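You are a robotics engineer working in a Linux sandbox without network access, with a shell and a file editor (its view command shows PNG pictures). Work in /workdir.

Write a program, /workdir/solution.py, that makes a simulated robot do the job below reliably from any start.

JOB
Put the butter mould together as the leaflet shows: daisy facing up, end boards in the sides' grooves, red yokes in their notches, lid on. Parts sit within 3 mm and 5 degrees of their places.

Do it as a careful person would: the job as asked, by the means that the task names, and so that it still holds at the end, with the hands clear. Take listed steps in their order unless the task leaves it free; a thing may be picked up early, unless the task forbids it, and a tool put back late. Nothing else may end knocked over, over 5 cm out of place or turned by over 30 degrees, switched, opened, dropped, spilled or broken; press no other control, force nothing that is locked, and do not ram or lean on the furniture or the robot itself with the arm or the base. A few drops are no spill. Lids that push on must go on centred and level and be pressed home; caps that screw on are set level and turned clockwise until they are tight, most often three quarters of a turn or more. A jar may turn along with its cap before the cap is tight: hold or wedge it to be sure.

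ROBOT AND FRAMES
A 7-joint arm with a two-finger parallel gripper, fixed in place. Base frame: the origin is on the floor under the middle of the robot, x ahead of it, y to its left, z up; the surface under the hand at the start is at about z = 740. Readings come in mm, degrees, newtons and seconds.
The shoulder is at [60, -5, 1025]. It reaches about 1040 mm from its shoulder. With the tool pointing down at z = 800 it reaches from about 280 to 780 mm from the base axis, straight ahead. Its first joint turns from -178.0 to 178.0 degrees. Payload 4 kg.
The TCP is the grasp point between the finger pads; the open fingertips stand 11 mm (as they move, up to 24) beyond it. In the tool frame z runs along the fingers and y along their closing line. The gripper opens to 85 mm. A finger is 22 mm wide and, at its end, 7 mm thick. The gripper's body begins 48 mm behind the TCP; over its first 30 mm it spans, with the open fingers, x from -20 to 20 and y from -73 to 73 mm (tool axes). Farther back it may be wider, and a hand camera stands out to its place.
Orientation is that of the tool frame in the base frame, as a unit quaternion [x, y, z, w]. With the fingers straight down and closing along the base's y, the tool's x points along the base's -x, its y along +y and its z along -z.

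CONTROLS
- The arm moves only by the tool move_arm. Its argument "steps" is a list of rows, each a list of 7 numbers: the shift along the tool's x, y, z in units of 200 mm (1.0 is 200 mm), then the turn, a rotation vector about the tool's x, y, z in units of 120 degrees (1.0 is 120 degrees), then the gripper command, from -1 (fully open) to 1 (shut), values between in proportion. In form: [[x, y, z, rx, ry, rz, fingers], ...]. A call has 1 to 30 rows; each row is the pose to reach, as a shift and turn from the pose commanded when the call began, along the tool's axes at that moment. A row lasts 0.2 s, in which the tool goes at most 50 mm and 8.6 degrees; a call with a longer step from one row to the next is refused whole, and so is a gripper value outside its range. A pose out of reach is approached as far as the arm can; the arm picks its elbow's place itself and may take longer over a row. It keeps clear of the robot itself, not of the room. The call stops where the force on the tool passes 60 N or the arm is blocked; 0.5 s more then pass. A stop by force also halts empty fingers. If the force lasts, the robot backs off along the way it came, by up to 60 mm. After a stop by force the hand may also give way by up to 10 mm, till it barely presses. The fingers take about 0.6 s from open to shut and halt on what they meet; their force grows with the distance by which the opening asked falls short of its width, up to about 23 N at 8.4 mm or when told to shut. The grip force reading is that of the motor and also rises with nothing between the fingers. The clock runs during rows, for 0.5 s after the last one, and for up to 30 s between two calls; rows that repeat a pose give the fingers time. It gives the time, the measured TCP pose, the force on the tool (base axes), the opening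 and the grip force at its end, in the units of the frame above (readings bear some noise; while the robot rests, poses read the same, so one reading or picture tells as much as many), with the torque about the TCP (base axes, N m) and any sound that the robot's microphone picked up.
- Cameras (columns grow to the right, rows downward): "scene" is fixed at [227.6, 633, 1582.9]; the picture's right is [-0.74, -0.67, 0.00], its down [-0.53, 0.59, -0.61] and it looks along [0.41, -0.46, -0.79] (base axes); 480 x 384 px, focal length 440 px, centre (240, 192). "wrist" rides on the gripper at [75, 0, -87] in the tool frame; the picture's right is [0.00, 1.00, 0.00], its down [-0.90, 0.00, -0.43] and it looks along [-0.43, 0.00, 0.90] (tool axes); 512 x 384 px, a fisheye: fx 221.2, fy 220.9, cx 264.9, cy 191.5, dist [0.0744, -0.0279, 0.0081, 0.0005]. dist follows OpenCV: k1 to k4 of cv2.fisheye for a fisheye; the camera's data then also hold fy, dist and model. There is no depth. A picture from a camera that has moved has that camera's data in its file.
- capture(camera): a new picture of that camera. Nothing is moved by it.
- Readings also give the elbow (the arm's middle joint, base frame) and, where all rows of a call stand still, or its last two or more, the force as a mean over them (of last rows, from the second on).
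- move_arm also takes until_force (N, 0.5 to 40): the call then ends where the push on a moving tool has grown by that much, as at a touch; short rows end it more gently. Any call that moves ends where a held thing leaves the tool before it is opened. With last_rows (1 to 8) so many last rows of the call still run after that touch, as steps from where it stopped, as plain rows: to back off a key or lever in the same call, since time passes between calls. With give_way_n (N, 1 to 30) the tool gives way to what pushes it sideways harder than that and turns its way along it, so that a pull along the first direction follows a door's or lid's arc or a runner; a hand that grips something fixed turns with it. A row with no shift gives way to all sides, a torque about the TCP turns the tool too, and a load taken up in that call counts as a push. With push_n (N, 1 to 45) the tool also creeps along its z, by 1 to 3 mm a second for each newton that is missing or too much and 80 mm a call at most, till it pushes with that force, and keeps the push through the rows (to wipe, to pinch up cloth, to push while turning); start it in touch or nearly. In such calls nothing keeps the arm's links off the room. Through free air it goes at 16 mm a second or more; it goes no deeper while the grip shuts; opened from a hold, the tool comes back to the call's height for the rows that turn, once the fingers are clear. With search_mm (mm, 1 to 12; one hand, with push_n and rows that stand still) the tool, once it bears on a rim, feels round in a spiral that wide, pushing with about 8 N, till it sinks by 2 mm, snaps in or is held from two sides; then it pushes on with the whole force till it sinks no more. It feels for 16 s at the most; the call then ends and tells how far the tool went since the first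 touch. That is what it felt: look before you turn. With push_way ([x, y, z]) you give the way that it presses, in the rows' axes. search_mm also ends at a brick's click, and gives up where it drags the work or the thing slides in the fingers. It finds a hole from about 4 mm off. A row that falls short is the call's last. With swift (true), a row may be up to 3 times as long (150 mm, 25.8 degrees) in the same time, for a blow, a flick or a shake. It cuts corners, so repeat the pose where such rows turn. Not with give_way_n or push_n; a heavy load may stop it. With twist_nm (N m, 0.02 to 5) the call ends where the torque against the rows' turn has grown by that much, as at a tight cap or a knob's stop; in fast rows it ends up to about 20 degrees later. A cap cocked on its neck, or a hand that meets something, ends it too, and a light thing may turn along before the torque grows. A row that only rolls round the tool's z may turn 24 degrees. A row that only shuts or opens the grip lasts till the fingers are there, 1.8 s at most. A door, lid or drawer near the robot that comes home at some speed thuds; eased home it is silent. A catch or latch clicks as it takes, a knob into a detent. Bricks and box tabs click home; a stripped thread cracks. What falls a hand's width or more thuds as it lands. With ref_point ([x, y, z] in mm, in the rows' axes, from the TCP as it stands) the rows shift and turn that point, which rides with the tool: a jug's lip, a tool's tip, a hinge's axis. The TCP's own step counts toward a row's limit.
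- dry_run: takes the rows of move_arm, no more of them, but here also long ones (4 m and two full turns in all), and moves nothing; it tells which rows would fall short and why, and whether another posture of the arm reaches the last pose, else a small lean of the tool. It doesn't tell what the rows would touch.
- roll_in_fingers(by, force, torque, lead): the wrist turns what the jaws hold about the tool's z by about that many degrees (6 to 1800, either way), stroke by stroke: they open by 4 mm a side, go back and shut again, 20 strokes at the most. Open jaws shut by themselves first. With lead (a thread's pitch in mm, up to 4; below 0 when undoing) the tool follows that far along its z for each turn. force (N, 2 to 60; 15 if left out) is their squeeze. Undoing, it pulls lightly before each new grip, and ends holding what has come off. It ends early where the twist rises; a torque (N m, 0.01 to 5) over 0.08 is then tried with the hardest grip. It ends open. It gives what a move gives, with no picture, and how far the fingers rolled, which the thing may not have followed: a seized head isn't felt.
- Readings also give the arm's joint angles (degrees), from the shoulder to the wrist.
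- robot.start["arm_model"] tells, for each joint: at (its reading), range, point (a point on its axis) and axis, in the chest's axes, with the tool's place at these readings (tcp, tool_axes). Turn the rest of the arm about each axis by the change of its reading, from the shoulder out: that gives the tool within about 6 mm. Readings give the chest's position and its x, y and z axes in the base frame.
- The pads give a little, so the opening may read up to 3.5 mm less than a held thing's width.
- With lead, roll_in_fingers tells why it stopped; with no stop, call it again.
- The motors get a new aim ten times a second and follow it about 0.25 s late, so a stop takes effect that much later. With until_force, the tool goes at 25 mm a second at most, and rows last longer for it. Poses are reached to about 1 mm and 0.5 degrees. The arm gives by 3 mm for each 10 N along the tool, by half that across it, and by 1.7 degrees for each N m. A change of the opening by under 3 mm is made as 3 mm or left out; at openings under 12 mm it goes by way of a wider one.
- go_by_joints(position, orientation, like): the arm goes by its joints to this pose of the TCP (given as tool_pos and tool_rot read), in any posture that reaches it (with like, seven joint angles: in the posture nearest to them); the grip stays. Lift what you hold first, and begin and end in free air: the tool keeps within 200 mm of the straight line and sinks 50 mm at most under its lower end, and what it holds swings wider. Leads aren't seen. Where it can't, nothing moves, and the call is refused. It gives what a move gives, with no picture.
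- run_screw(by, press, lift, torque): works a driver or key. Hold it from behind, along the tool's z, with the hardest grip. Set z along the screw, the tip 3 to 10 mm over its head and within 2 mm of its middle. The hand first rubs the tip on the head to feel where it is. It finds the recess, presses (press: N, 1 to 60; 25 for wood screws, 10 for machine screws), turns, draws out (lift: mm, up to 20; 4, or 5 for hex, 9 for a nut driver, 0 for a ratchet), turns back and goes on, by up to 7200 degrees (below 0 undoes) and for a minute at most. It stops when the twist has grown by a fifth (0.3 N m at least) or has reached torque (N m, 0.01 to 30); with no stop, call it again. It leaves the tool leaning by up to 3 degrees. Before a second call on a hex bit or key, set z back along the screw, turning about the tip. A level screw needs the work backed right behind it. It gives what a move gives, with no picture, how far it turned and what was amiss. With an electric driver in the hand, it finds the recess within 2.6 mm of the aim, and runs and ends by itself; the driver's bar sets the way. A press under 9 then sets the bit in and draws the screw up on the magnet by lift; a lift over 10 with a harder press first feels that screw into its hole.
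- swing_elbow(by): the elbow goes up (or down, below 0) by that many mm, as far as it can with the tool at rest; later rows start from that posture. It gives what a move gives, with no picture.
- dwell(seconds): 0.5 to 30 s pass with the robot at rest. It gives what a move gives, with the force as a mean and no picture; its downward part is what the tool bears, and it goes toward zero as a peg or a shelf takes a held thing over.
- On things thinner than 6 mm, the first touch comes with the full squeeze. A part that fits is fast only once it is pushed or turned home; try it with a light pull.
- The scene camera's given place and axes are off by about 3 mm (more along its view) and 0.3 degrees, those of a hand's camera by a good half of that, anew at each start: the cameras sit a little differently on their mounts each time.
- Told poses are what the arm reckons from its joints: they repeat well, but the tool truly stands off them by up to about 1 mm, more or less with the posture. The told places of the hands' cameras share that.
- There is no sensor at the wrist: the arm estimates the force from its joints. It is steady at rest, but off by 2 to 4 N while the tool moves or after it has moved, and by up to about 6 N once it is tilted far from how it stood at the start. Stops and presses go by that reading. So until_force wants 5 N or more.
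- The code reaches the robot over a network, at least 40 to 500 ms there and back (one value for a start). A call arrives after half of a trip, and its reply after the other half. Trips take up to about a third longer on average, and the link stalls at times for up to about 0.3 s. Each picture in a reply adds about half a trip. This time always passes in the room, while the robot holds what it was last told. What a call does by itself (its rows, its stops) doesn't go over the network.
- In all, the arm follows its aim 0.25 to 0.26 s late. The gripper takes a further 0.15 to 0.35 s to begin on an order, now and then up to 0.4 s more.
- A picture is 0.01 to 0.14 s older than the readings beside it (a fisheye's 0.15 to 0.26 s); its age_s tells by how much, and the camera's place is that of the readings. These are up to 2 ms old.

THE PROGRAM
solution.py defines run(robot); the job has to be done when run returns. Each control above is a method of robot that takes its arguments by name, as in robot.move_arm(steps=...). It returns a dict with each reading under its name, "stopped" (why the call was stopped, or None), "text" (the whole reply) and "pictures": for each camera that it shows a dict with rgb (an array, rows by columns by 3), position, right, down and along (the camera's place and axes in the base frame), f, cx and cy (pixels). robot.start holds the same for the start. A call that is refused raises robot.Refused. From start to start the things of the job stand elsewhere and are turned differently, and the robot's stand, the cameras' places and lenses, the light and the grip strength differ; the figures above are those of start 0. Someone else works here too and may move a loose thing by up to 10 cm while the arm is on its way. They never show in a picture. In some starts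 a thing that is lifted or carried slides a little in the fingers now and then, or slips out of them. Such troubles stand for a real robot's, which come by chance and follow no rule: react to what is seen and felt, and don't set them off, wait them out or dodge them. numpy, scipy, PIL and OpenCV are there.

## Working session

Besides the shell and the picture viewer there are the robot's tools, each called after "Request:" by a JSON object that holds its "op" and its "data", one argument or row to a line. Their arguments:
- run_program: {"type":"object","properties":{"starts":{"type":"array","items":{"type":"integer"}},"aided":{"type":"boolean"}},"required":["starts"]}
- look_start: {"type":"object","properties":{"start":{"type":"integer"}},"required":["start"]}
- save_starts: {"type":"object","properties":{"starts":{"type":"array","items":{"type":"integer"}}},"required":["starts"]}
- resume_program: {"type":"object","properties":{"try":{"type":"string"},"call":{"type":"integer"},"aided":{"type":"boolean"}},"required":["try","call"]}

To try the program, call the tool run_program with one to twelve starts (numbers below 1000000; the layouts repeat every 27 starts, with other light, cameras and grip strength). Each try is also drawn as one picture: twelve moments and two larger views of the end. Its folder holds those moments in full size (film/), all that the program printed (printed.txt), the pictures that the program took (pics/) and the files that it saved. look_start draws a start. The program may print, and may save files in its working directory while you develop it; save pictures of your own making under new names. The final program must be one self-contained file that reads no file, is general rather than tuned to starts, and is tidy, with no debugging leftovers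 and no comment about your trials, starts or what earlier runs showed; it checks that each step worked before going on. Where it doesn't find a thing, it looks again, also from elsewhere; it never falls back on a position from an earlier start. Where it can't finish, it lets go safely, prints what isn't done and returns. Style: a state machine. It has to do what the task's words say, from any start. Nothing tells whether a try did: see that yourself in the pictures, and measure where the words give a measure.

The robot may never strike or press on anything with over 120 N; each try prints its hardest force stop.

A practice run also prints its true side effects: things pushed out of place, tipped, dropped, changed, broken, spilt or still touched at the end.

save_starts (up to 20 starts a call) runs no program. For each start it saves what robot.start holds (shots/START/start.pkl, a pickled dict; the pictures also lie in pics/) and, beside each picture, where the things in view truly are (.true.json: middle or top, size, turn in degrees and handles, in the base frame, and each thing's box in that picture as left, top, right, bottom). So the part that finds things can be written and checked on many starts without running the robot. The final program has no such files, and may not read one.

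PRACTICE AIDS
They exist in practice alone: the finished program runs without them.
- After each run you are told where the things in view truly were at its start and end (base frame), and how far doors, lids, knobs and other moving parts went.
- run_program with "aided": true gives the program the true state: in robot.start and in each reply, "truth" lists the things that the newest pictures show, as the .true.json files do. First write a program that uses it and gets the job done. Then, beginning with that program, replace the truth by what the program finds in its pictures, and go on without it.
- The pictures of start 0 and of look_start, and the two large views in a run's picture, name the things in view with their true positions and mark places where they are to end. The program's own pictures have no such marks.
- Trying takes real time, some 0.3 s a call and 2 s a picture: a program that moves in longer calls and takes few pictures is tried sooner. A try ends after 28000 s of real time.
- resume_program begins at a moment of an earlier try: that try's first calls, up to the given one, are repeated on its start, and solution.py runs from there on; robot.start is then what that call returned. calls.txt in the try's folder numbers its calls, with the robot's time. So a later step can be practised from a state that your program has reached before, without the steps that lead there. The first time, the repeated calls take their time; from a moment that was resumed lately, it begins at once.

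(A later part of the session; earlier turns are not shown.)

```bash
cd /workdir && cat build.sh && wc -l src/*.py && cat src/a_geometry.py
```

```text
# notes (dev only)
geometry (mm): table z 740; base on 3mm feet, top 763, slots |y| 27.25..40.75, |x|<95.8, depth ~9; pegs x=+-40 to 771
side 190x12x60 grooves x 53.4..62.7 on +y face (floor y=1), notch 69.3..86.8 depth 6; stands floor 5.5; yoke inner 40.9 bar 26..42
daisy 105x53.6x13.6 holes r4 at +-40; lid plate z 12..19.3, plug below, knob to 48. clearance ~0.75 each side. pixel centre = c-0.5
arm Kinova gen3: j7 = yaw-az+180 (forbidden yaw~az), wrist 309.5 above TCP, reach 731 from (60,0,1025)
#!/bin/bash
# ./build.sh -> dev build with logging tail; ./build.sh final -> clean; ./build.sh hook.py -> dev + hook
cd /workdir
if [ "$1" = final ]; then cat src/[a-y]_*.py > solution.py; else cat src/[a-z]_*.py $1 > solution.py; fi
python3 -c "import solution"
  226 src/a_geometry.py
  343 src/b_vision.py
  132 src/c_arm.py
  107 src/d_plan.py
  263 src/e_job.py
   56 src/z_tail.py
 1127 total
"""Assembles the butter mould: daisy plate, sides, end boards, yokes, lid.

The parts are found by their outlines against the table and measured by fitting their edges in the wrist
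camera's pictures. Before a part goes in, it and the mould are measured in one and the same picture.
Lengths are in mm, angles in degrees, poses are 4 x 4 matrices in the base frame unless named otherwise.
"""
import itertools
from collections import namedtuple
from functools import cached_property

import cv2
import numpy as np
from numpy.linalg import inv, norm
from scipy.ndimage import minimum_filter1d
from scipy.spatial.transform import Rotation

TABLE = 740.0


# ---------------------------------------------------------------- poses

def pose(position=(0, 0, 0), rotation=np.eye(3)):
    T = np.eye(4)
    T[:3, :3], T[:3, 3] = rotation, position
    return T


def shift(x=0.0, y=0.0, z=0.0):
    return pose((x, y, z))


def turn(axis, angle):
    return pose(rotation=Rotation.from_euler(axis, angle, degrees=True).as_matrix())


def from_vector(v):
    """The pose of a shift and a rotation vector."""
    return pose(v[:3], Rotation.from_rotvec(np.array(v[3:], float), degrees=True).as_matrix())


def to_vector(T):
    return np.r_[T[:3, 3], Rotation.from_matrix(T[:3, :3]).as_rotvec(degrees=True)]


def turn_about(point, rotation_vector):
    return pose(point) @ from_vector([0, 0, 0, *rotation_vector]) @ pose(-point)


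def apply(T, points):
    return points @ T[:3, :3].T + T[:3, 3]


def unit(v):
    return v / np.maximum(norm(v, axis=-1, keepdims=True), 1e-9)


def wrap(angle):
    return (angle + 180.0) % 360.0 - 180.0


def heading(v):
    return np.degrees(np.arctan2(v[1], v[0]))


def angle_about(axis, a, b):
    return np.degrees(np.arctan2(np.cross(a, b) @ axis, a @ b))


def gap(A, B):
    """Distance and angle between two poses."""
    v = to_vector(inv(A) @ B)
    return norm(v[:3]), norm(v[3:])


def levelled(T):
    """The nearest pose that has one of its axes plumb."""
    axis = T[:3, np.abs(T[2, :3]).argmax()]
    axis = axis * np.sign(axis[2])
    angle = np.degrees(np.arccos(min(axis[2], 1.0)))
    return turn_about(T[:3, 3], unit(np.cross(axis, [0, 0, 1])) * angle) @ T


DOWN = turn('y', 180)
HALF_TURN = turn('z', 180)


# ---------------------------------------------------------------- shapes

class Shape:
    """A solid made of boxes, with points spread along its edges.

    Rings (x, y, z, radius) are round edges on top faces; lumps are boxes that only hide and collide.
    """

    def __init__(self, boxes, bevel=0.0, rings=(), lumps=()):
        self.boxes = np.array(list(boxes) + list(lumps), float)
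        self.low, self.high = self.boxes[:, :, 0].min(0), self.boxes[:, :, 1].max(0)
        self.middle = (self.low + self.high) / 2
        self.bevel = bevel
        samples = list(self._straight_edges(np.array(boxes, float))) + list(self._round_edges(rings))
        self.points, self.along, self.face_a, self.face_b, self.convex, self.family = map(np.array, zip(*samples))

    @staticmethod
    def _straight_edges(boxes):
        cuts = [np.unique(boxes[:, a]) for a in range(3)]
        solid = np.zeros([len(c) + 1 for c in cuts], bool)
        for box in boxes:
            solid[tuple(slice(*(np.searchsorted(c, span) + 1)) for c, span in zip(cuts, box))] = True
        for a, b, c in ((0, 1, 2), (1, 2, 0), (2, 0, 1)):
            ea, eb, ec = np.eye(3)[[a, b, c]]
            cells = solid.transpose(a, b, c)
            for j, k in np.ndindex(len(cuts[b]), len(cuts[c])):
                around = cells[1:-1, j:j + 2, k:k + 2]
                for _, run in itertools.groupby(range(len(around)), lambda i: around[i].tobytes()):
                    run = list(run)
                    quad = around[run[0]]
                    if quad.sum() % 2 == 0:
                        continue
                    convex = quad.sum() == 1
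                    sign_b, sign_c = (1 - 2 * np.argwhere(quad == convex)[0]) * (1 if convex else -1)
                    first, last = cuts[a][run[0]] + 1.5, cuts[a][run[-1] + 1] - 1.5
                    for t in np.linspace(first, last, int(2.2 * np.sqrt(max(last - first, 0)))):
                        yield ea * t + eb * cuts[b][j] + ec * cuts[c][k], ea, eb * sign_b, ec * sign_c, convex, a

    @staticmethod
    def _round_edges(rings):
        up = np.array([0.0, 0.0, 1.0])
        for x, y, z, radius in rings:
            for t in np.linspace(0, 2 * np.pi, 12, endpoint=False):
                out = np.array([np.cos(t), np.sin(t), 0])
                yield [x, y, z] + out * radius, np.cross(up, out), up, up, False, 3

    def edges_from(self, eye):
        """Where the rounded edges appear from the eye, and which of them are plain to see."""
        ray = unit(eye - self.points)
        a, b = (ray * self.face_a).sum(1), (ray * self.face_b).sum(1)
        outline = (a < 0) | (b < 0)
        grazing = unit(np.abs(b)[:, None] * self.face_a + np.abs(a)[:, None] * self.face_b)
        normal = np.where(outline[:, None], grazing, unit(self.face_a + self.face_b))
        points = self.points + (self.bevel * self.convex)[:, None] * (normal - self.face_a - self.face_b)
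        return points, (np.maximum(a, b) > 0.08) & (self.convex | (self.family == 3))

    def hides(self, eye, points):
        way = eye - points
        way = np.where(np.abs(way) < 1e-6, 1e-6, way)[:, None]
        t0 = (self.boxes[:, :, 0] + 0.02 - points[:, None]) / way
        t1 = (self.boxes[:, :, 1] - 0.02 - points[:, None]) / way
        enters, leaves = np.minimum(t0, t1).max(2), np.maximum(t0, t1).min(2)
        return ((leaves > np.maximum(enters, 0.002)) & (enters < 1)).any(1)

    def distance(self, points):
        """The least distance of the points from the solid, below 0 inside it."""
        out = np.maximum(self.boxes[:, :, 0] - points[:, None], points[:, None] - self.boxes[:, :, 1])
        return (norm(np.maximum(out, 0), axis=2) + np.minimum(out.max(2), 0)).min()

    @cached_property
    def skin(self):
        """Points spread over the boxes' surfaces."""
        points = []
        for box in self.boxes:
            grid = np.array(list(itertools.product(*(np.linspace(a, b, int((b - a) / 14) + 2) for a, b in box))))
            points.append(grid[((grid == box[:, 0]) | (grid == box[:, 1])).any(1)])
        return np.vstack(points)


def blocks(x, y, z):
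    """Boxes mirrored in x and y: a number is a half size, a pair is a span on either side."""
    def spans(s):
        return [(-s, s)] if np.isscalar(s) else [s, (-s[1], -s[0])]
    return [(a, b, z) for a in spans(x) for b in spans(y)]


def stand_shape(length, width, pitch, slot):
    rails = [(pitch - slot - 7.5, pitch - slot), (pitch + slot, pitch + slot + 7.5)]
    return Shape(blocks(length, width, (0, 5.5)) + [b for rail in rails for b in blocks(length, rail, (5.5, 15.5))])


BASE = Shape(blocks(110, 65, (3, 14)) + blocks(110, 27.25, (14, 23)) + blocks(110, (40.85, 65), (14, 23))
             + blocks((95.9, 110), 65, (14, 23)), 0.3, lumps=blocks((37, 43), 3, (23, 31)))
DAISY = Shape(blocks(52.6, 26.8, (0, 13.6)), 0.1, rings=[(x, 0, 13.6, 4) for x in (-40, 40)])
SIDE = Shape([((-69.3, 69.3), (-6, 1), (0, 60))] + blocks(53.4, 6, (0, 60)) + blocks((62.75, 69.3), 6, (0, 60))
             + blocks((69.3, 86.8), 6, (0, 54)) + blocks((86.8, 95), 6, (0, 60)), 0.4)
END = Shape(blocks(31.9, 4, (0, 51)), 1.3)
YOKE = Shape(blocks(54, 7.95, (25.9, 42)) + blocks((40.9, 54), 7.95, (0, 25.9)), 1.7)
LID = Shape(blocks(64, 40, (12, 19.3)), 1.5,
            lumps=blocks(53, 27, (0, 12)) + blocks(9, 9, (19.3, 32)) + blocks(13, 13, (32, 48)))
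WIDE_STAND = stand_shape(50, 50, 30, 7)
NARROW_STAND = stand_shape(25, 47.5, 27.5, 5)


def fingertip(opening):
    """How far the fingertips stand beyond the TCP."""
    return np.sqrt(56.8 ** 2 - (opening / 2 - 5.4) ** 2) - 32.4


_GRIPPERS = {}


def gripper_shape(opening):
    """Fingers, links and body in the tool frame."""
    half = round(opening) / 2
    if half not in _GRIPPERS:
        tip = fingertip(2 * half)
        _GRIPPERS[half] = Shape(
            blocks(11, (half, half + 7), (tip - 38, tip)),
            lumps=blocks(8, (half + 7, half + 14), (tip - 44, tip - 9))
            + blocks(19, (half, half + 18), (-48, tip - 39))
            + blocks(16, (half + 18, min(half + 40, 75)), (-48, tip - 43)) + blocks(22, 73, (-90, -46)))
    return _GRIPPERS[half]


CAMERA_BODY = Shape([((55, 105), (-24, 24), (-125, -76))])


class Part:
    """A thing on the table, and the stand or base that it sits in."""

    def __init__(self, name, shape, holder=None, place=np.eye(4)):
        self.name, self.shape, self.holder, self.pose = name, shape, holder, place.copy()
        self.found = False

    @property
    def middle(self):
        return apply(self.pose, self.shape.middle)
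```

```bash
cd /workdir && cat src/b_vision.py
```

```text
# ---------------------------------------------------------------- seeing

class View:
    """One picture of the wrist camera."""

    def __init__(self, picture, tool, opening, mount):
        axes = np.array([picture['right'], picture['down'], picture['along']]).T
        self.told = pose(picture['position'], Rotation.from_matrix(axes).as_matrix())
        self.pose = self.told @ mount
        self.tool, self.opening = tool, opening
        self.focal = np.array([picture['f'], picture['fy']])
        self.centre = np.array([picture['cx'], picture['cy']]) - 0.5
        self.lens = np.r_[np.asarray(picture['dist'])[::-1], 1.0]
        image = cv2.GaussianBlur(picture['rgb'].astype(np.float32), (0, 0), 0.6)
        self.image = image * np.float32(np.clip(115 / np.median(image[20:200, 100:420]), 0.6, 2.5))

    def project(self, points):
        q = (points - self.pose[:3, 3]) @ self.pose[:3, :3]
        r = np.maximum(np.hypot(q[..., 0], q[..., 1]), 1e-9)
        angle = np.minimum(np.arctan2(r, q[..., 2]), 1.5)
        return q[..., :2] * (angle * np.polyval(self.lens, angle ** 2) / r)[..., None] * self.focal + self.centre

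    @cached_property
    def clear(self):
        """The pixels that show the room: not the gripper, nor the rim of the lens."""
        height, width = self.image.shape[:2]
        grid = np.stack(np.meshgrid(np.arange(1.5, width, 4), np.arange(1.5, height, 4)), -1)
        q = (grid.reshape(-1, 2) - self.centre) / self.focal
        table = np.linspace(0, 1.5, 100)
        angle = np.interp(norm(q, axis=1), table * np.polyval(self.lens, table ** 2), table)
        camera = inv(self.tool) @ self.pose
        far = apply(camera, 300 * np.c_[unit(q) * np.sin(angle)[:, None], np.cos(angle)])
        hidden = gripper_shape(self.opening).hides(camera[:3, 3], far) | (norm(q, axis=1) > 1.17)
        hidden = cv2.resize(hidden.reshape(grid.shape[:2]).astype(np.uint8), (width, height),
                            interpolation=cv2.INTER_NEAREST)
        return cv2.dilate(hidden, np.ones((9, 9)), borderValue=1) == 0

    def pixel(self, uv):
        height, width = self.image.shape[:2]
        whole = np.rint(uv).astype(int)
        return whole[..., 1].clip(0, height - 1), whole[..., 0].clip(0, width - 1)

    @cached_property
    def colours(self):
        """Per pixel: whether it is usable, shows the blue table, shows wood, shows red paint."""
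        r, g, b = cv2.GaussianBlur(self.image, (0, 0), 0.6).transpose(2, 0, 1)
        warmth = (r - b) / (r + g + b + 15)
        redness = (r - g) / np.maximum(g - b, 5)
        warm = warmth > 0.13
        masks = [self.clear, warmth < -0.01, warm & (redness < 4), warm & (redness > 3)]
        return np.dstack(masks) & self.clear[..., None]

    @staticmethod
    def contrast(step):
        """The strength of a colour step; a change of hue counts for more than one of shade."""
        return np.sqrt(step.mean(-1) ** 2 + 6 * step.var(-1))

    @cached_property
    def edge_maps(self):
        """Edge strength from 0 to 1 across each of eight directions: sharp, and widened."""
        du, dv = (cv2.Sobel(self.image, cv2.CV_32F, a, 1 - a, scale=0.25) for a in (1, 0))
        angles = np.arange(8, dtype=np.float32) * np.float32(np.pi / 8)
        across = np.array([self.contrast(du * np.cos(a) + dv * np.sin(a)) for a in angles])
        across = np.maximum(across - np.roll(across, 4, 0), 0)
        sharp = across / (across + 15)
        return sharp, np.array([cv2.blur(cv2.dilate(m, np.ones((3, 3))), (3, 3)) for m in sharp])

    def find_edges(self, uv, normal, reach):
        """Offset along the normal and strength of the likeliest edge within reach of each pixel."""
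        t = np.arange(-reach - 1, reach + 1.01, 0.5)
        line = uv[:, None] + t[:, None] * normal[:, None]
        aside = (normal[:, ::-1] * [1, -1])[:, None]
        profile = sum(cv2.remap(self.image, (line + k * aside).astype(np.float32), None, cv2.INTER_CUBIC,
                                borderMode=cv2.BORDER_REPLICATE) for k in (-1, 0, 1)) / 3
        strength = self.contrast(profile[:, 2:] - profile[:, :-2])
        before, here, after, t = strength[:, :-2], strength[:, 1:-1], strength[:, 2:], t[2:-2]
        score = ((here >= before) & (here > after)) * here * np.exp(-(t / reach) ** 2)
        best = np.arange(len(uv)), score.argmax(1)
        a, b, c = before[best], here[best], after[best]
        found = score[best] > 0
        return np.where(found, t[best[1]] + 0.25 * (c - a) / np.maximum(2 * b - a - c, 1e-6), reach), b * found


Edges = namedtuple('Edges', 'points uv normal slope family')


class Body:
    """Parts that are fitted as one rigid thing; spread is how far its frame may be off, per axis."""

    def __init__(self, parts, spread, frame=None, prior=None):
        self.parts, self.spread = parts, np.array(spread, float)
        self.frame = parts[0].pose if frame is None else frame
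        self.prior = self.frame if prior is None else prior

    def move_to(self, frame):
        for part in self.parts:
            part.pose = from_vector(to_vector(frame @ inv(self.frame) @ part.pose))
        self.frame = frame


class Scene:
    """What is known of the things on the table, and the means to measure them in pictures."""

    def __init__(self):
        self.base, self.daisy, self.lid = Part('base', BASE), Part('daisy plate', DAISY), Part('lid', LID)
        wide, narrow = Part('wide stand', WIDE_STAND), Part('narrow stand', NARROW_STAND)
        self.sides = [Part('side', SIDE, wide, shift(0, y, 5.5)) for y in (-30, 30)]
        self.ends = [Part('end board', END, narrow, shift(0, y, 5.5)) for y in (-27.5, 27.5)]
        self.yokes = [Part('yoke', YOKE) for _ in range(2)]
        self.parts = [self.base, wide, *self.sides, self.lid, self.daisy, narrow, *self.ends, *self.yokes]
        self.mount = np.eye(4)
        self.backdrop = None
        self.random = np.random.default_rng(0)

    def group(self, root):
        return [root] + [p for p in self.parts if p.holder is root]

    def edges(self, parts, view):
        """The parts' edge points that the view should show."""
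        eye = view.pose[:3, 3]
        rows = []
        for part in parts:
            shape = part.shape
            points, plain = shape.edges_from(apply(inv(part.pose), eye))
            rows.append((apply(part.pose, points[plain]), apply(part.pose, shape.points[plain]),
                         shape.along[plain] @ part.pose[:3, :3].T, shape.family[plain]))
        points, corners, along, family = map(np.concatenate, zip(*rows))
        uv = view.project(points)
        seen = view.clear[view.pixel(uv)] & (corners[:, 2] > TABLE + 1.2)
        for other in self.parts:
            if other.found or other in parts:
                back = inv(other.pose)
                seen[seen] = ~other.shape.hides(apply(back, eye), apply(back, corners[seen]))
        points, uv = points[seen], uv[seen]
        jacobian = np.stack([view.project(points + e * 0.1) - uv for e in np.eye(3)], 2) * 10
        normal = unit(np.einsum('nij,nj->ni', jacobian, along[seen]))[:, ::-1] * [1, -1]
        return Edges(points, uv, normal, np.einsum('ni,nij->nj', normal, jacobian), family[seen])

    @staticmethod
    def weights(family):
        """Weights that keep the few short edges from being outvoted by the long ones."""
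        w = np.maximum(np.bincount(family)[family], 10) ** -0.5
        return w / w.sum()

    def support(self, parts, views):
        """The share of the parts' edge points that have an edge in the pictures."""
        hits, families = [], []
        for view in views:
            e = self.edges(parts, view)
            if len(e.uv):
                offset, strength = view.find_edges(e.uv, e.normal, 1.5)
                hits.extend((np.abs(offset) < 1.0) & (strength > 7))
                families.extend(e.family)
        return float(self.weights(np.array(families)) @ hits) if len(hits) >= 10 else 0.0

    def search(self, body, views, span):
        """Moves the body to the pose within the span that lies best on the pictures' edges."""
        span = np.array(span, float)
        sights = [(view, e) for view in views for e in [self.edges(body.parts, view)] if len(e.uv) >= 10]
        if not sights:
            return

        def scores(moves, level):
            turns = Rotation.from_rotvec(moves[:, 3:], degrees=True).as_matrix().transpose(0, 2, 1)
            total = 0
            for view, e in sights:
                some = slice(None, None, len(e.uv) // 150 + 1)
                points = apply(inv(body.frame), e.points[some]) @ turns + moves[:, None, :3]
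                direction = np.rint(heading(e.normal[some].T) / 22.5).astype(int) % 8
                rows, columns = view.pixel(view.project(apply(body.frame, points)))
                total = total + view.edge_maps[level][direction, rows, columns] @ self.weights(e.family[some])
            return total / len(sights) - 0.01 * norm(moves / np.maximum(span, 1e-6), axis=1)

        moves = self.random.uniform(-1, 1, (3000, 6)) * span * self.random.uniform(0.2, 1, (3000, 1)) ** 0.5
        for keep, scale, level in ((30, 0.12, 1), (20, 0.05, 1), (10, 0.02, 0)):
            best = moves[np.argsort(-scores(moves, level))[:keep]]
            moves = np.vstack([best, best.repeat(30, 0) + self.random.normal(0, scale, (keep * 30, 6)) * span])
        body.move_to(body.frame @ from_vector(moves[scores(moves, 0).argmax()]))

    def refine(self, bodies, views, reaches=(2.5, 2, 1.5, 1.5), calibrate=False):
        """Least-squares fit of the bodies to the edges, and on request of the camera's mount as well."""
        def rates(frame, e):
            slope = e.slope @ frame[:3, :3]
            return np.c_[slope, np.radians(np.cross(apply(inv(frame), e.points), slope))]

        n = len(bodies)
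        wobble = np.zeros((len(views), 6))
        slack = np.array([[2.5] * 3 + [0.25] * 3] + [[0.35] * 3 + [0.04] * 3] * len(views))
        stiffness = np.vstack([[b.spread for b in bodies], slack * (1 if calibrate else 1e-4)]).ravel() ** -2.0
        for reach in reaches:
            strain = np.vstack([[to_vector(inv(b.prior) @ b.frame) for b in bodies],
                                to_vector(self.mount) * calibrate, wobble]).ravel()
            H, g = np.diag(stiffness), -stiffness * strain
            for (i, body), (j, view) in itertools.product(enumerate(bodies), enumerate(views)):
                e = self.edges(body.parts, view)
                if len(e.uv) < 5:
                    continue
                offset, strength = view.find_edges(e.uv, e.normal, reach)
                w = 4 * np.clip((strength - 4) / 15, 0, 1) / (1 + (offset / (0.4 * reach)) ** 2) ** 2
                by_camera = -rates(view.pose, e)
                A = np.c_[rates(body.frame, e), by_camera, by_camera]
                at = (6 * np.array([[i], [n], [n + 1 + j]]) + np.arange(6)).ravel()
                H[np.ix_(at, at)] += A.T @ (A * w[:, None])
                g[at] += A.T @ (w * offset)
            step = np.linalg.solve(H, g).reshape(-1, 6)
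            for body, move in zip(bodies, step):
                body.move_to(body.frame @ from_vector(move))
            if calibrate:
                self.mount = self.mount @ from_vector(step[n])
                wobble += step[n + 1:]
                for view, move in zip(views, wobble):
                    view.pose = view.told @ from_vector(move) @ self.mount

    def fit_resting(self, parts, views, span=5.0):
        """Measures parts that rest level near their known place; gives their support."""
        frame = pose(parts[0].middle)
        prior = levelled(parts[0].pose) @ inv(parts[0].pose) @ frame
        body = Body(parts, (span, span, 0.4, 0.1, 0.1, span), frame, prior)
        self.search(body, views, (span, span, 0, 0, 0, span))
        self.refine([body], views)
        return self.support(parts, views)

    def face_grooves(self, side, views):
        """Turns the side's model so that its grooves lie where its top edge shows dark gaps."""
        spots = np.array([(x + dx, 3.6, 60) for x in (-58, 58) for dx in (-2, 0, 2)])
        vote = 0.0
        for view in views:
            front, back = (view.pixel(view.project(apply(side.pose, spots * [1, s, 1]))) for s in (1, -1))
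            darker = (view.image[back][:, 0] - view.image[front][:, 0]) * (view.clear[front] & view.clear[back])
            vote += darker.sum() / norm(view.pose[:3, 3] - side.middle) ** 4
        if vote < 0:
            side.pose = side.pose @ HALF_TURN

    def clearance(self, points, skip=()):
        """The least distance of the points from the things on the table and from the backdrop."""
        least = self.backdrop.distance(points)
        low, high = points.min(0), points.max(0)
        for part in self.parts:
            away = norm(part.middle - np.clip(part.middle, low, high)) - norm(part.shape.high - part.shape.middle)
            if part.found and part not in skip and away < min(least, 40):
                least = min(least, part.shape.distance(apply(inv(part.pose), points)))
        return min(least, 40)


class Carving:
    """Level slices of the space over the table, carved by where the views see bare table."""

    CELL = 2.5
    XS, YS = np.arange(200, 1000, CELL), np.arange(-580, 740, CELL)
    HEIGHTS = (5, 12, 20, 35, 48)

    def __init__(self, views):
        self.grid = np.stack(np.meshgrid(self.XS, self.YS, [TABLE], indexing='ij'), -1)[:, :, 0]
        self.free, self.wood, self.red = [], [], []
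        for height in self.HEIGHTS:
            votes = sum(v.colours[v.pixel(v.project(self.grid + [0, 0, height]))].astype(np.float32) for v in views)
            seen, table, wood, red = votes.transpose(2, 0, 1)
            self.free.append(np.minimum(table, 1))
            self.wood.append(wood / np.maximum(seen, 1) * (table == 0))
            self.red.append(red / np.maximum(seen, 1) * (table == 0))

    def section(self, solids, height, origin, size):
        """The cells that the posed shapes fill at that height over the table, or at any height."""
        image = np.zeros(size, np.uint8)
        for shape, T in solids:
            for box in shape.boxes:
                corners = apply(T, np.array(list(itertools.product(*box))))
                if height is None or corners[:, 2].min() - 1 <= TABLE + height <= corners[:, 2].max():
                    cells = np.rint((corners[:, :2] - origin)[:, ::-1] / self.CELL * 16).astype(np.int32)
                    cv2.fillConvexPoly(image, cv2.convexHull(cells), 1, shift=4)
        return image

    def footprint(self, parts, margin):
        image = self.section([(p.shape, p.pose) for p in parts], None, self.grid[0, 0, :2], self.grid.shape[:2])
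        return self.grown(image, margin) > 0

    @staticmethod
    def grown(image, cells):
        return cv2.dilate(image, cv2.getStructuringElement(cv2.MORPH_ELLIPSE, (2 * cells + 1,) * 2))

    def candidates(self, solids, known, count=3):
        """The likeliest shifts and turns on the table for these posed shapes, away from the known parts."""
        half = int(max(norm(apply(T, s.skin)[:, :2], axis=1).max() for s, T in solids) / self.CELL) + 7
        origin, size = np.full(2, -half * self.CELL), (2 * half + 1,) * 2
        vacant = ~self.footprint(known, 1)
        filled = [m * vacant for m in (self.red if solids[0][0] is YOKE else self.wood)]
        best, best_yaw = np.full(vacant.shape, -1.0), np.zeros(vacant.shape)
        for yaw in range(0, 180, 6):
            turned = [(s, turn('z', yaw) @ T) for s, T in solids]
            inside = around = inside_area = around_area = 0
            for height, full, free in zip(self.HEIGHTS, filled, self.free):
                cut = self.section(turned, height, origin, size)
                if cut.any():
                    ring = self.grown(cut, 5) - self.grown(cut, 1)
                    inside = inside + cv2.filter2D(full, -1, np.float32(cut), borderType=cv2.BORDER_CONSTANT)
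                    around = around + cv2.filter2D(free, -1, np.float32(ring), borderType=cv2.BORDER_CONSTANT)
                    inside_area, around_area = inside_area + int(cut.sum()), around_area + int(ring.sum())
            score = inside / inside_area * around / around_area
            best_yaw[score > best] = yaw
            best = np.maximum(best, score)
        for _ in range(count):
            i, j = np.unravel_index(best.argmax(), best.shape)
            if best[i, j] < 0.2:
                return
            yield shift(self.XS[i], self.YS[j]) @ turn('z', best_yaw[i, j])
            best[max(i - 8, 0):i + 9, max(j - 8, 0):j + 9] = -1


class Backdrop:
    """Whatever stands beyond the bare table, such as the leaflet, taken as a steep slope."""

    def __init__(self, carving, parts):
        bare = cv2.morphologyEx(carving.free[0], cv2.MORPH_OPEN, np.ones((3, 3))) > 0
        bare |= carving.footprint(parts, 8)
        self.foot = minimum_filter1d((bare * Carving.XS[:, None]).max(0), 13)

    def distance(self, points):
        ahead = np.interp(points[:, 1], Carving.YS, self.foot) - points[:, 0]
        return (0.83 * ahead + 0.55 * (points[:, 2] - TABLE)).min()


def nearest_views(views, point, count=3):
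    showing = [v for v in views if v.clear[v.pixel(v.project(point))]]
    return sorted(showing, key=lambda v: norm(v.pose[:3, 3] - point))[:count]


def locate(scene, root, views, carving):
    """Looks all over the table for a thing, with what it holds; gives the best support reached."""
    parts = scene.group(root)
    within = [inv(root.pose) @ p.pose for p in parts]
    solids = [(p.shape, shift(z=TABLE) @ T) for p, T in zip(parts, within)]
    best, best_poses = 0.0, [p.pose for p in parts]
    for move in carving.candidates(solids, [p for p in scene.parts if p.found]):
        for part, (_, T) in zip(parts, solids):
            part.pose = move @ T
        support = scene.fit_resting(parts, nearest_views(views, root.middle), 8)
        if support > best:
            best, best_poses = support, [p.pose for p in parts]
    for part, T in zip(parts, best_poses):
        part.pose = T
    return best
```

```bash
cd /workdir && cat src/c_arm.py src/d_plan.py
```

```text
# ---------------------------------------------------------------- the arm

class Trouble(Exception):
    """A step did not go as it should."""


class Kinematics:
    """The arm with its elbow up, as the start's arm model describes it."""

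    def __init__(self, start):
        model = start['arm_model']
        points = np.array(model['point'])
        self.shoulder = np.array(start['chest position']) + [points[0, 0], points[0, 1], points[1, 2]]
        self.upper, self.fore = norm(points[3] - points[1]), norm(points[5] - points[3])
        self.hand = norm(np.array(model['tcp']) - points[5])

    def to_wrist(self, tool):
        return tool[:3, 3] - self.hand * tool[:3, 2] - self.shoulder

    def spare(self, tool):
        """How much farther the arm could stretch."""
        return self.upper + self.fore - norm(self.to_wrist(tool))

    def joints(self, tool):
        wrist, a, b = self.to_wrist(tool), self.upper, self.fore
        bend = np.arccos(np.clip((wrist @ wrist - a * a - b * b) / (2 * a * b), -1, 1))
        lean = np.arccos(unit(wrist)[2]) - np.arctan2(b * np.sin(bend), a + b * np.cos(bend))
        out, across, up = turn('z', heading(wrist))[:3, :3].T
        forearm = out * np.sin(lean + bend) + up * np.cos(lean + bend)
        hinge = unit(np.cross(forearm, tool[:3, 2]))
        return np.array([heading(wrist), np.degrees(lean), 0, np.degrees(bend), angle_about(-forearm, across, hinge),
                         angle_about(hinge, forearm, tool[:3, 2]), angle_about(-tool[:3, 2], -hinge, tool[:3, 1])])

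    def strain(self, tool):
        """A cost that rises as the joints near their limits."""
        q = np.abs(self.joints(tool))
        return float((np.maximum(q[3:] - [128, 100, 100, 115], 0) ** 3 / np.array([6, 25, 7, 25]) ** 3).sum())

    def within_reach(self, tool, pivot=None, axis=None, most=60.0, spare=10.0):
        """The pose leant about the pivot by just as much as the arm needs to reach it."""
        pivot = tool[:3, 3] if pivot is None else pivot
        inward = unit(np.cross(self.to_wrist(tool), [0, 0, 1]))
        axis = inward if axis is None else axis * np.sign(axis @ inward)
        leant, angle = tool, 0.0
        while self.spare(leant) < spare - 0.1 and angle < most:
            angle = min(most, angle + max(np.degrees((spare - self.spare(leant)) / self.hand), 0.05))
            leant = turn_about(pivot, axis * angle) @ tool
        return leant

    def arc(self, start, goal, roll_now, height, bow):
        """Poses that rise to the height, swing round the shoulder and come down, within the wrist's range."""
        def describe(tool):
            place = tool[:3, 3] - self.shoulder
            yaw = heading(tool[:3, 1]) - 90
            tilt = to_vector(turn('z', -yaw) @ tool @ DOWN)[3:]
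            return np.r_[heading(place), norm(place[:2]), tool[2, 3], yaw - heading(place), tilt]

        a, b = describe(start), describe(goal)
        roll = self.joints(goal)[6] - roll_now
        b[3] = a[3] + roll + wrap(b[3] - a[3] - roll)
        over_a, over_b = a.copy(), b.copy()
        over_a[2], over_b[2] = max(a[2], height), max(b[2], height)
        way = over_b - over_a
        length = norm([np.radians(way[0]) * max(a[1], b[1]), abs(way[1]) + 2 * bow, way[2]])
        rows = int(max(length / 28, np.hypot(way[0] + way[3], norm(way[4:])) / 5)) + 2
        states = [a + (over_a - a) * t for t in eased(over_a[2] - a[2], 20)]
        states += [over_a + way * t - np.eye(7)[1] * bow * np.sin(np.pi * t) for t in eased(rows, 1)]
        states += [over_b + (b - over_b) * t for t in eased(over_b[2] - b[2], 20)]
        spare = min(10.0, self.spare(start), self.spare(goal))
        foot = shift(*self.shoulder[:2])
        return [self.within_reach(foot @ turn('z', s[0]) @ shift(s[1], 0, s[2]) @ turn('z', s[3])
                                  @ from_vector([0, 0, 0, *s[4:]]) @ DOWN, spare=spare) for s in states]


def eased(length, step):
    """Fractions of a way of that length, about a step apart, which start and end gently."""
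    n = int(np.ceil(length / step))
    return (1 - np.cos(np.pi * np.arange(1, n + 1) / max(n, 1))) / 2


class Arm:
    """Sends poses to the robot and keeps account of the pose that it was last told."""

    def __init__(self, robot):
        self.robot, self.reading = robot, robot.start
        self.aim, self.fingers = self.pose, -1.0

    @property
    def pose(self):
        return pose(self.reading['tool_pos'], Rotation.from_quat(self.reading['tool_rot']).as_matrix())

    @property
    def opening(self):
        return float(np.clip(self.reading['gripper_width'], 0, 85))

    def follow(self, poses, touching=False, **options):
        """Goes through the poses; tells whether the robot went all the way."""
        rows, last = [], self.aim
        for goal in poses:
            step = to_vector(inv(last) @ goal)
            n = int(max(norm(step[:3]) / 48, norm(step[3:]) / 8.2)) + 1
            rows += [last @ from_vector(step * (i + 1) / n) for i in range(n)]
            last = goal
        while rows:
            steps = np.array([to_vector(inv(self.aim) @ row) for row in rows[:30]])
            n = int(np.cumprod(norm(steps[:, 3:], axis=1) < 170).sum())
            scaled = np.c_[steps[:n, :3] / 200, steps[:n, 3:] / 120, np.full(n, self.fingers)]
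            self.reading = self.robot.move_arm(steps=scaled.tolist(), **options)
            self.aim, rows = rows[n - 1], rows[n:]
            error = to_vector(inv(self.aim) @ self.pose)
            if self.reading['stopped'] or norm(error[:3]) > (12 if touching else 4) or norm(error[3:]) > 3:
                self.aim = self.pose
                return False
            if not touching:
                self.aim = self.aim @ from_vector(0.3 * error)
        return True

    def line(self, goal, step=15.0, **options):
        way = to_vector(inv(self.aim) @ goal)
        n = int(max(norm(way[:3]) / step, norm(way[3:]) / 4)) + 1
        return self.follow([self.aim @ from_vector(way * min(i + 1, n) / n) for i in range(n + 1)], **options)

    def set_fingers(self, opening):
        self.fingers = float(np.clip(1 - opening / 42.5, -1, 1))
        self.follow([self.aim], touching=True)

    def take_posture(self, goal, joints):
        self.reading = self.robot.go_by_joints(position=goal[:3, 3].tolist(), like=joints.tolist(),
                                               orientation=Rotation.from_matrix(goal[:3, :3]).as_quat().tolist())
        self.aim = goal if gap(goal, self.pose)[0] < 2 else self.pose


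# ---------------------------------------------------------------- planning

# width: between the fingers; low: how far down the fingers reach, from the part's foot; offsets and yaws: the
# grips to choose from; seats: x, y, z and turn on the base; gates: the heights over its seat at which the part
# can catch on a rim; roll: by how much it may lean on its way in.
Kind = namedtuple('Kind', 'width low offsets yaws seats gates roll')
KINDS = {
    DAISY: Kind(53.6, 2, (0,), (0, 180), [(0, 0, 23, 0)], (7,), 3),
    SIDE: Kind(12, 36, (0, 18, -18, 36, -36), (0, 180), [(0, -34, 14, 0), (0, 34, 14, 180)], (9,), 6),
    END: Kind(8, 29, (0,), (0, 180), [(-58, 0, 23, 90), (58, 0, 23, 90)], (51, 13), 4),
    YOKE: Kind(16, 33, (0,), (0, 180), [(-78, 0, 42, 90), (78, 0, 42, 90)], (26, 6), 9),
    LID: Kind(26, 25, (0,), range(0, 360, 30), [(0, 0, 62, 0)], (12,), 3),
}
HOVER = 12.0
PAD = np.array([(x, 0, z) for x in np.linspace(-11, 11, 12) for z in np.linspace(-36, 0, 25)])

Plan = namedtuple('Plan', 'cost part seat flip grip opening')


def grips(shape):
    """Tool poses in the part's frame, each with a cost; a lean above 0 raises the camera."""
    kind = KINDS[shape]
    for offset, yaw, lean in itertools.product(kind.offsets, kind.yaws, (0, 8, -8, 16, -16, 24, -24, 32, 40)):
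        tip = shift(z=kind.low + 11 * np.sin(np.radians(abs(lean)))) @ turn('y', lean) @ DOWN
        pad = apply(tip, PAD)
        centred = shift(-pad[pad[:, 2] < shape.high[2], 0].mean())
        cost = (lean / (25 if lean > 0 else 14)) ** 2 + (offset / 25) ** 2 + 0.5 * abs(np.sin(np.radians(yaw)))
        yield cost, shift(offset) @ turn('z', yaw) @ centred @ tip @ shift(z=-fingertip(kind.width))


class Planner:
    """Chooses which part goes to which seat, and how it is held."""

    def __init__(self, scene, kinematics):
        self.scene, self.kinematics = scene, kinematics

    def seat_pose(self, shape, seat, flip=0):
        """Where a part belongs, going by where the parts that take it actually sit."""
        scene, (x, y, z, yaw) = self.scene, seat
        sides, ends = ([inv(scene.base.pose) @ p.pose for p in parts if p.holder is scene.base]
                       for parts in (scene.sides, scene.ends))
        if shape in (END, YOKE) and len(sides) == 2:
            a, b = sorted((apply(T, np.array([x * T[0, 0], 0, 57])) for T in sides), key=lambda p: p[1])
            (x, y, _), yaw = (a + b) / 2, heading(b - a)
        elif shape is LID and len(sides) == len(ends) == 2:
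            x = np.mean([apply(T, np.array([0, 0, 51]))[0] for T in ends])
            y = np.mean([apply(T, np.array([0, 0, 60]))[1] for T in sides])
        return scene.base.pose @ shift(x, y, z) @ turn('z', yaw + flip)

    def tool_for(self, shape, place, grip, pivot_height, most, spare=4.0):
        """The tool's pose with the part at that place, rolled about the part's length if the reach needs it."""
        pivot = apply(place, np.array([0, 0, pivot_height]))
        return self.kinematics.within_reach(place @ grip, pivot, place[:3, 0], most, spare)

    def tool_to_pick(self, part, grip, spare=4.0):
        return self.tool_for(part.shape, part.pose, grip, 5, 7, spare)

    def tool_to_seat(self, shape, seat_pose, grip, height, spare=4.0):
        kind = KINDS[shape]
        pivot_height = 26 if shape is YOKE else max(kind.gates[0] - height, 0) / 2
        return self.tool_for(shape, seat_pose @ shift(z=height), grip, pivot_height, kind.roll, spare)

    def room(self, tool, opening, part, grip=None):
        """The clearance of the hand, and of the part if it is held with that grip."""
        points = [gripper_shape(opening).skin, CAMERA_BODY.skin]
        if grip is not None:
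            points.append(apply(inv(grip), part.shape.skin))
        return self.scene.clearance(apply(tool, np.vstack(points)), [part])

    def reach_cost(self, tool, level):
        lacking = max(7.5 - self.kinematics.spare(tool), 0)
        return (self.kinematics.strain(tool) + 1.5 * gap(tool, level)[1] + 2 * lacking
                + max(25 - self.kinematics.spare(tool), 0) / 30)

    def seat_cost(self, part, seat_pose, grip):
        kind = KINDS[part.shape]
        return max(self.reach_cost(self.tool_to_seat(part.shape, seat_pose, grip, height, 7.5),
                                   seat_pose @ shift(z=height) @ grip) for height in (0, kind.gates[0] + 3))

    def best_for(self, part, seat, held=None):
        kind = KINDS[part.shape]
        options = []
        for cost, grip in grips(part.shape) if held is None else [(0, held)]:
            if held is None:
                cost += self.reach_cost(self.tool_to_pick(part, grip, 7.5), part.pose @ grip)
            for flip in (0,) if part.shape is SIDE else (0, 180):
                options.append((cost + self.seat_cost(part, self.seat_pose(part.shape, seat, flip), grip), flip, grip))
        best = None
        for cost, flip, grip in sorted(options, key=lambda option: option[0]):
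            if best and cost >= best.cost:
                break
            seated = self.tool_to_seat(part.shape, self.seat_pose(part.shape, seat, flip), grip, 0)
            cost += 3 * max(0.5 - self.room(seated, kind.width + 6, part), 0)
            for opening, extra in ((kind.width + 16, 0), (kind.width + 7, 1)):
                room = self.room(self.tool_to_pick(part, grip), opening, part) if held is None else 9
                plan = Plan(cost + extra + 3 * max(3 - room, 0), part, seat, flip, grip, opening)
                if best is None or plan.cost < best.cost:
                    best = plan
        return best

    def choose(self, parts, seats):
        """The easiest move of the best way to share the parts out among the seats."""
        ways = [[self.best_for(part, seat) for part, seat in zip(parts, order)]
                for order in itertools.permutations(seats)]
        return min(min(ways, key=lambda way: sum(plan.cost for plan in way)), key=lambda plan: plan.cost)
```

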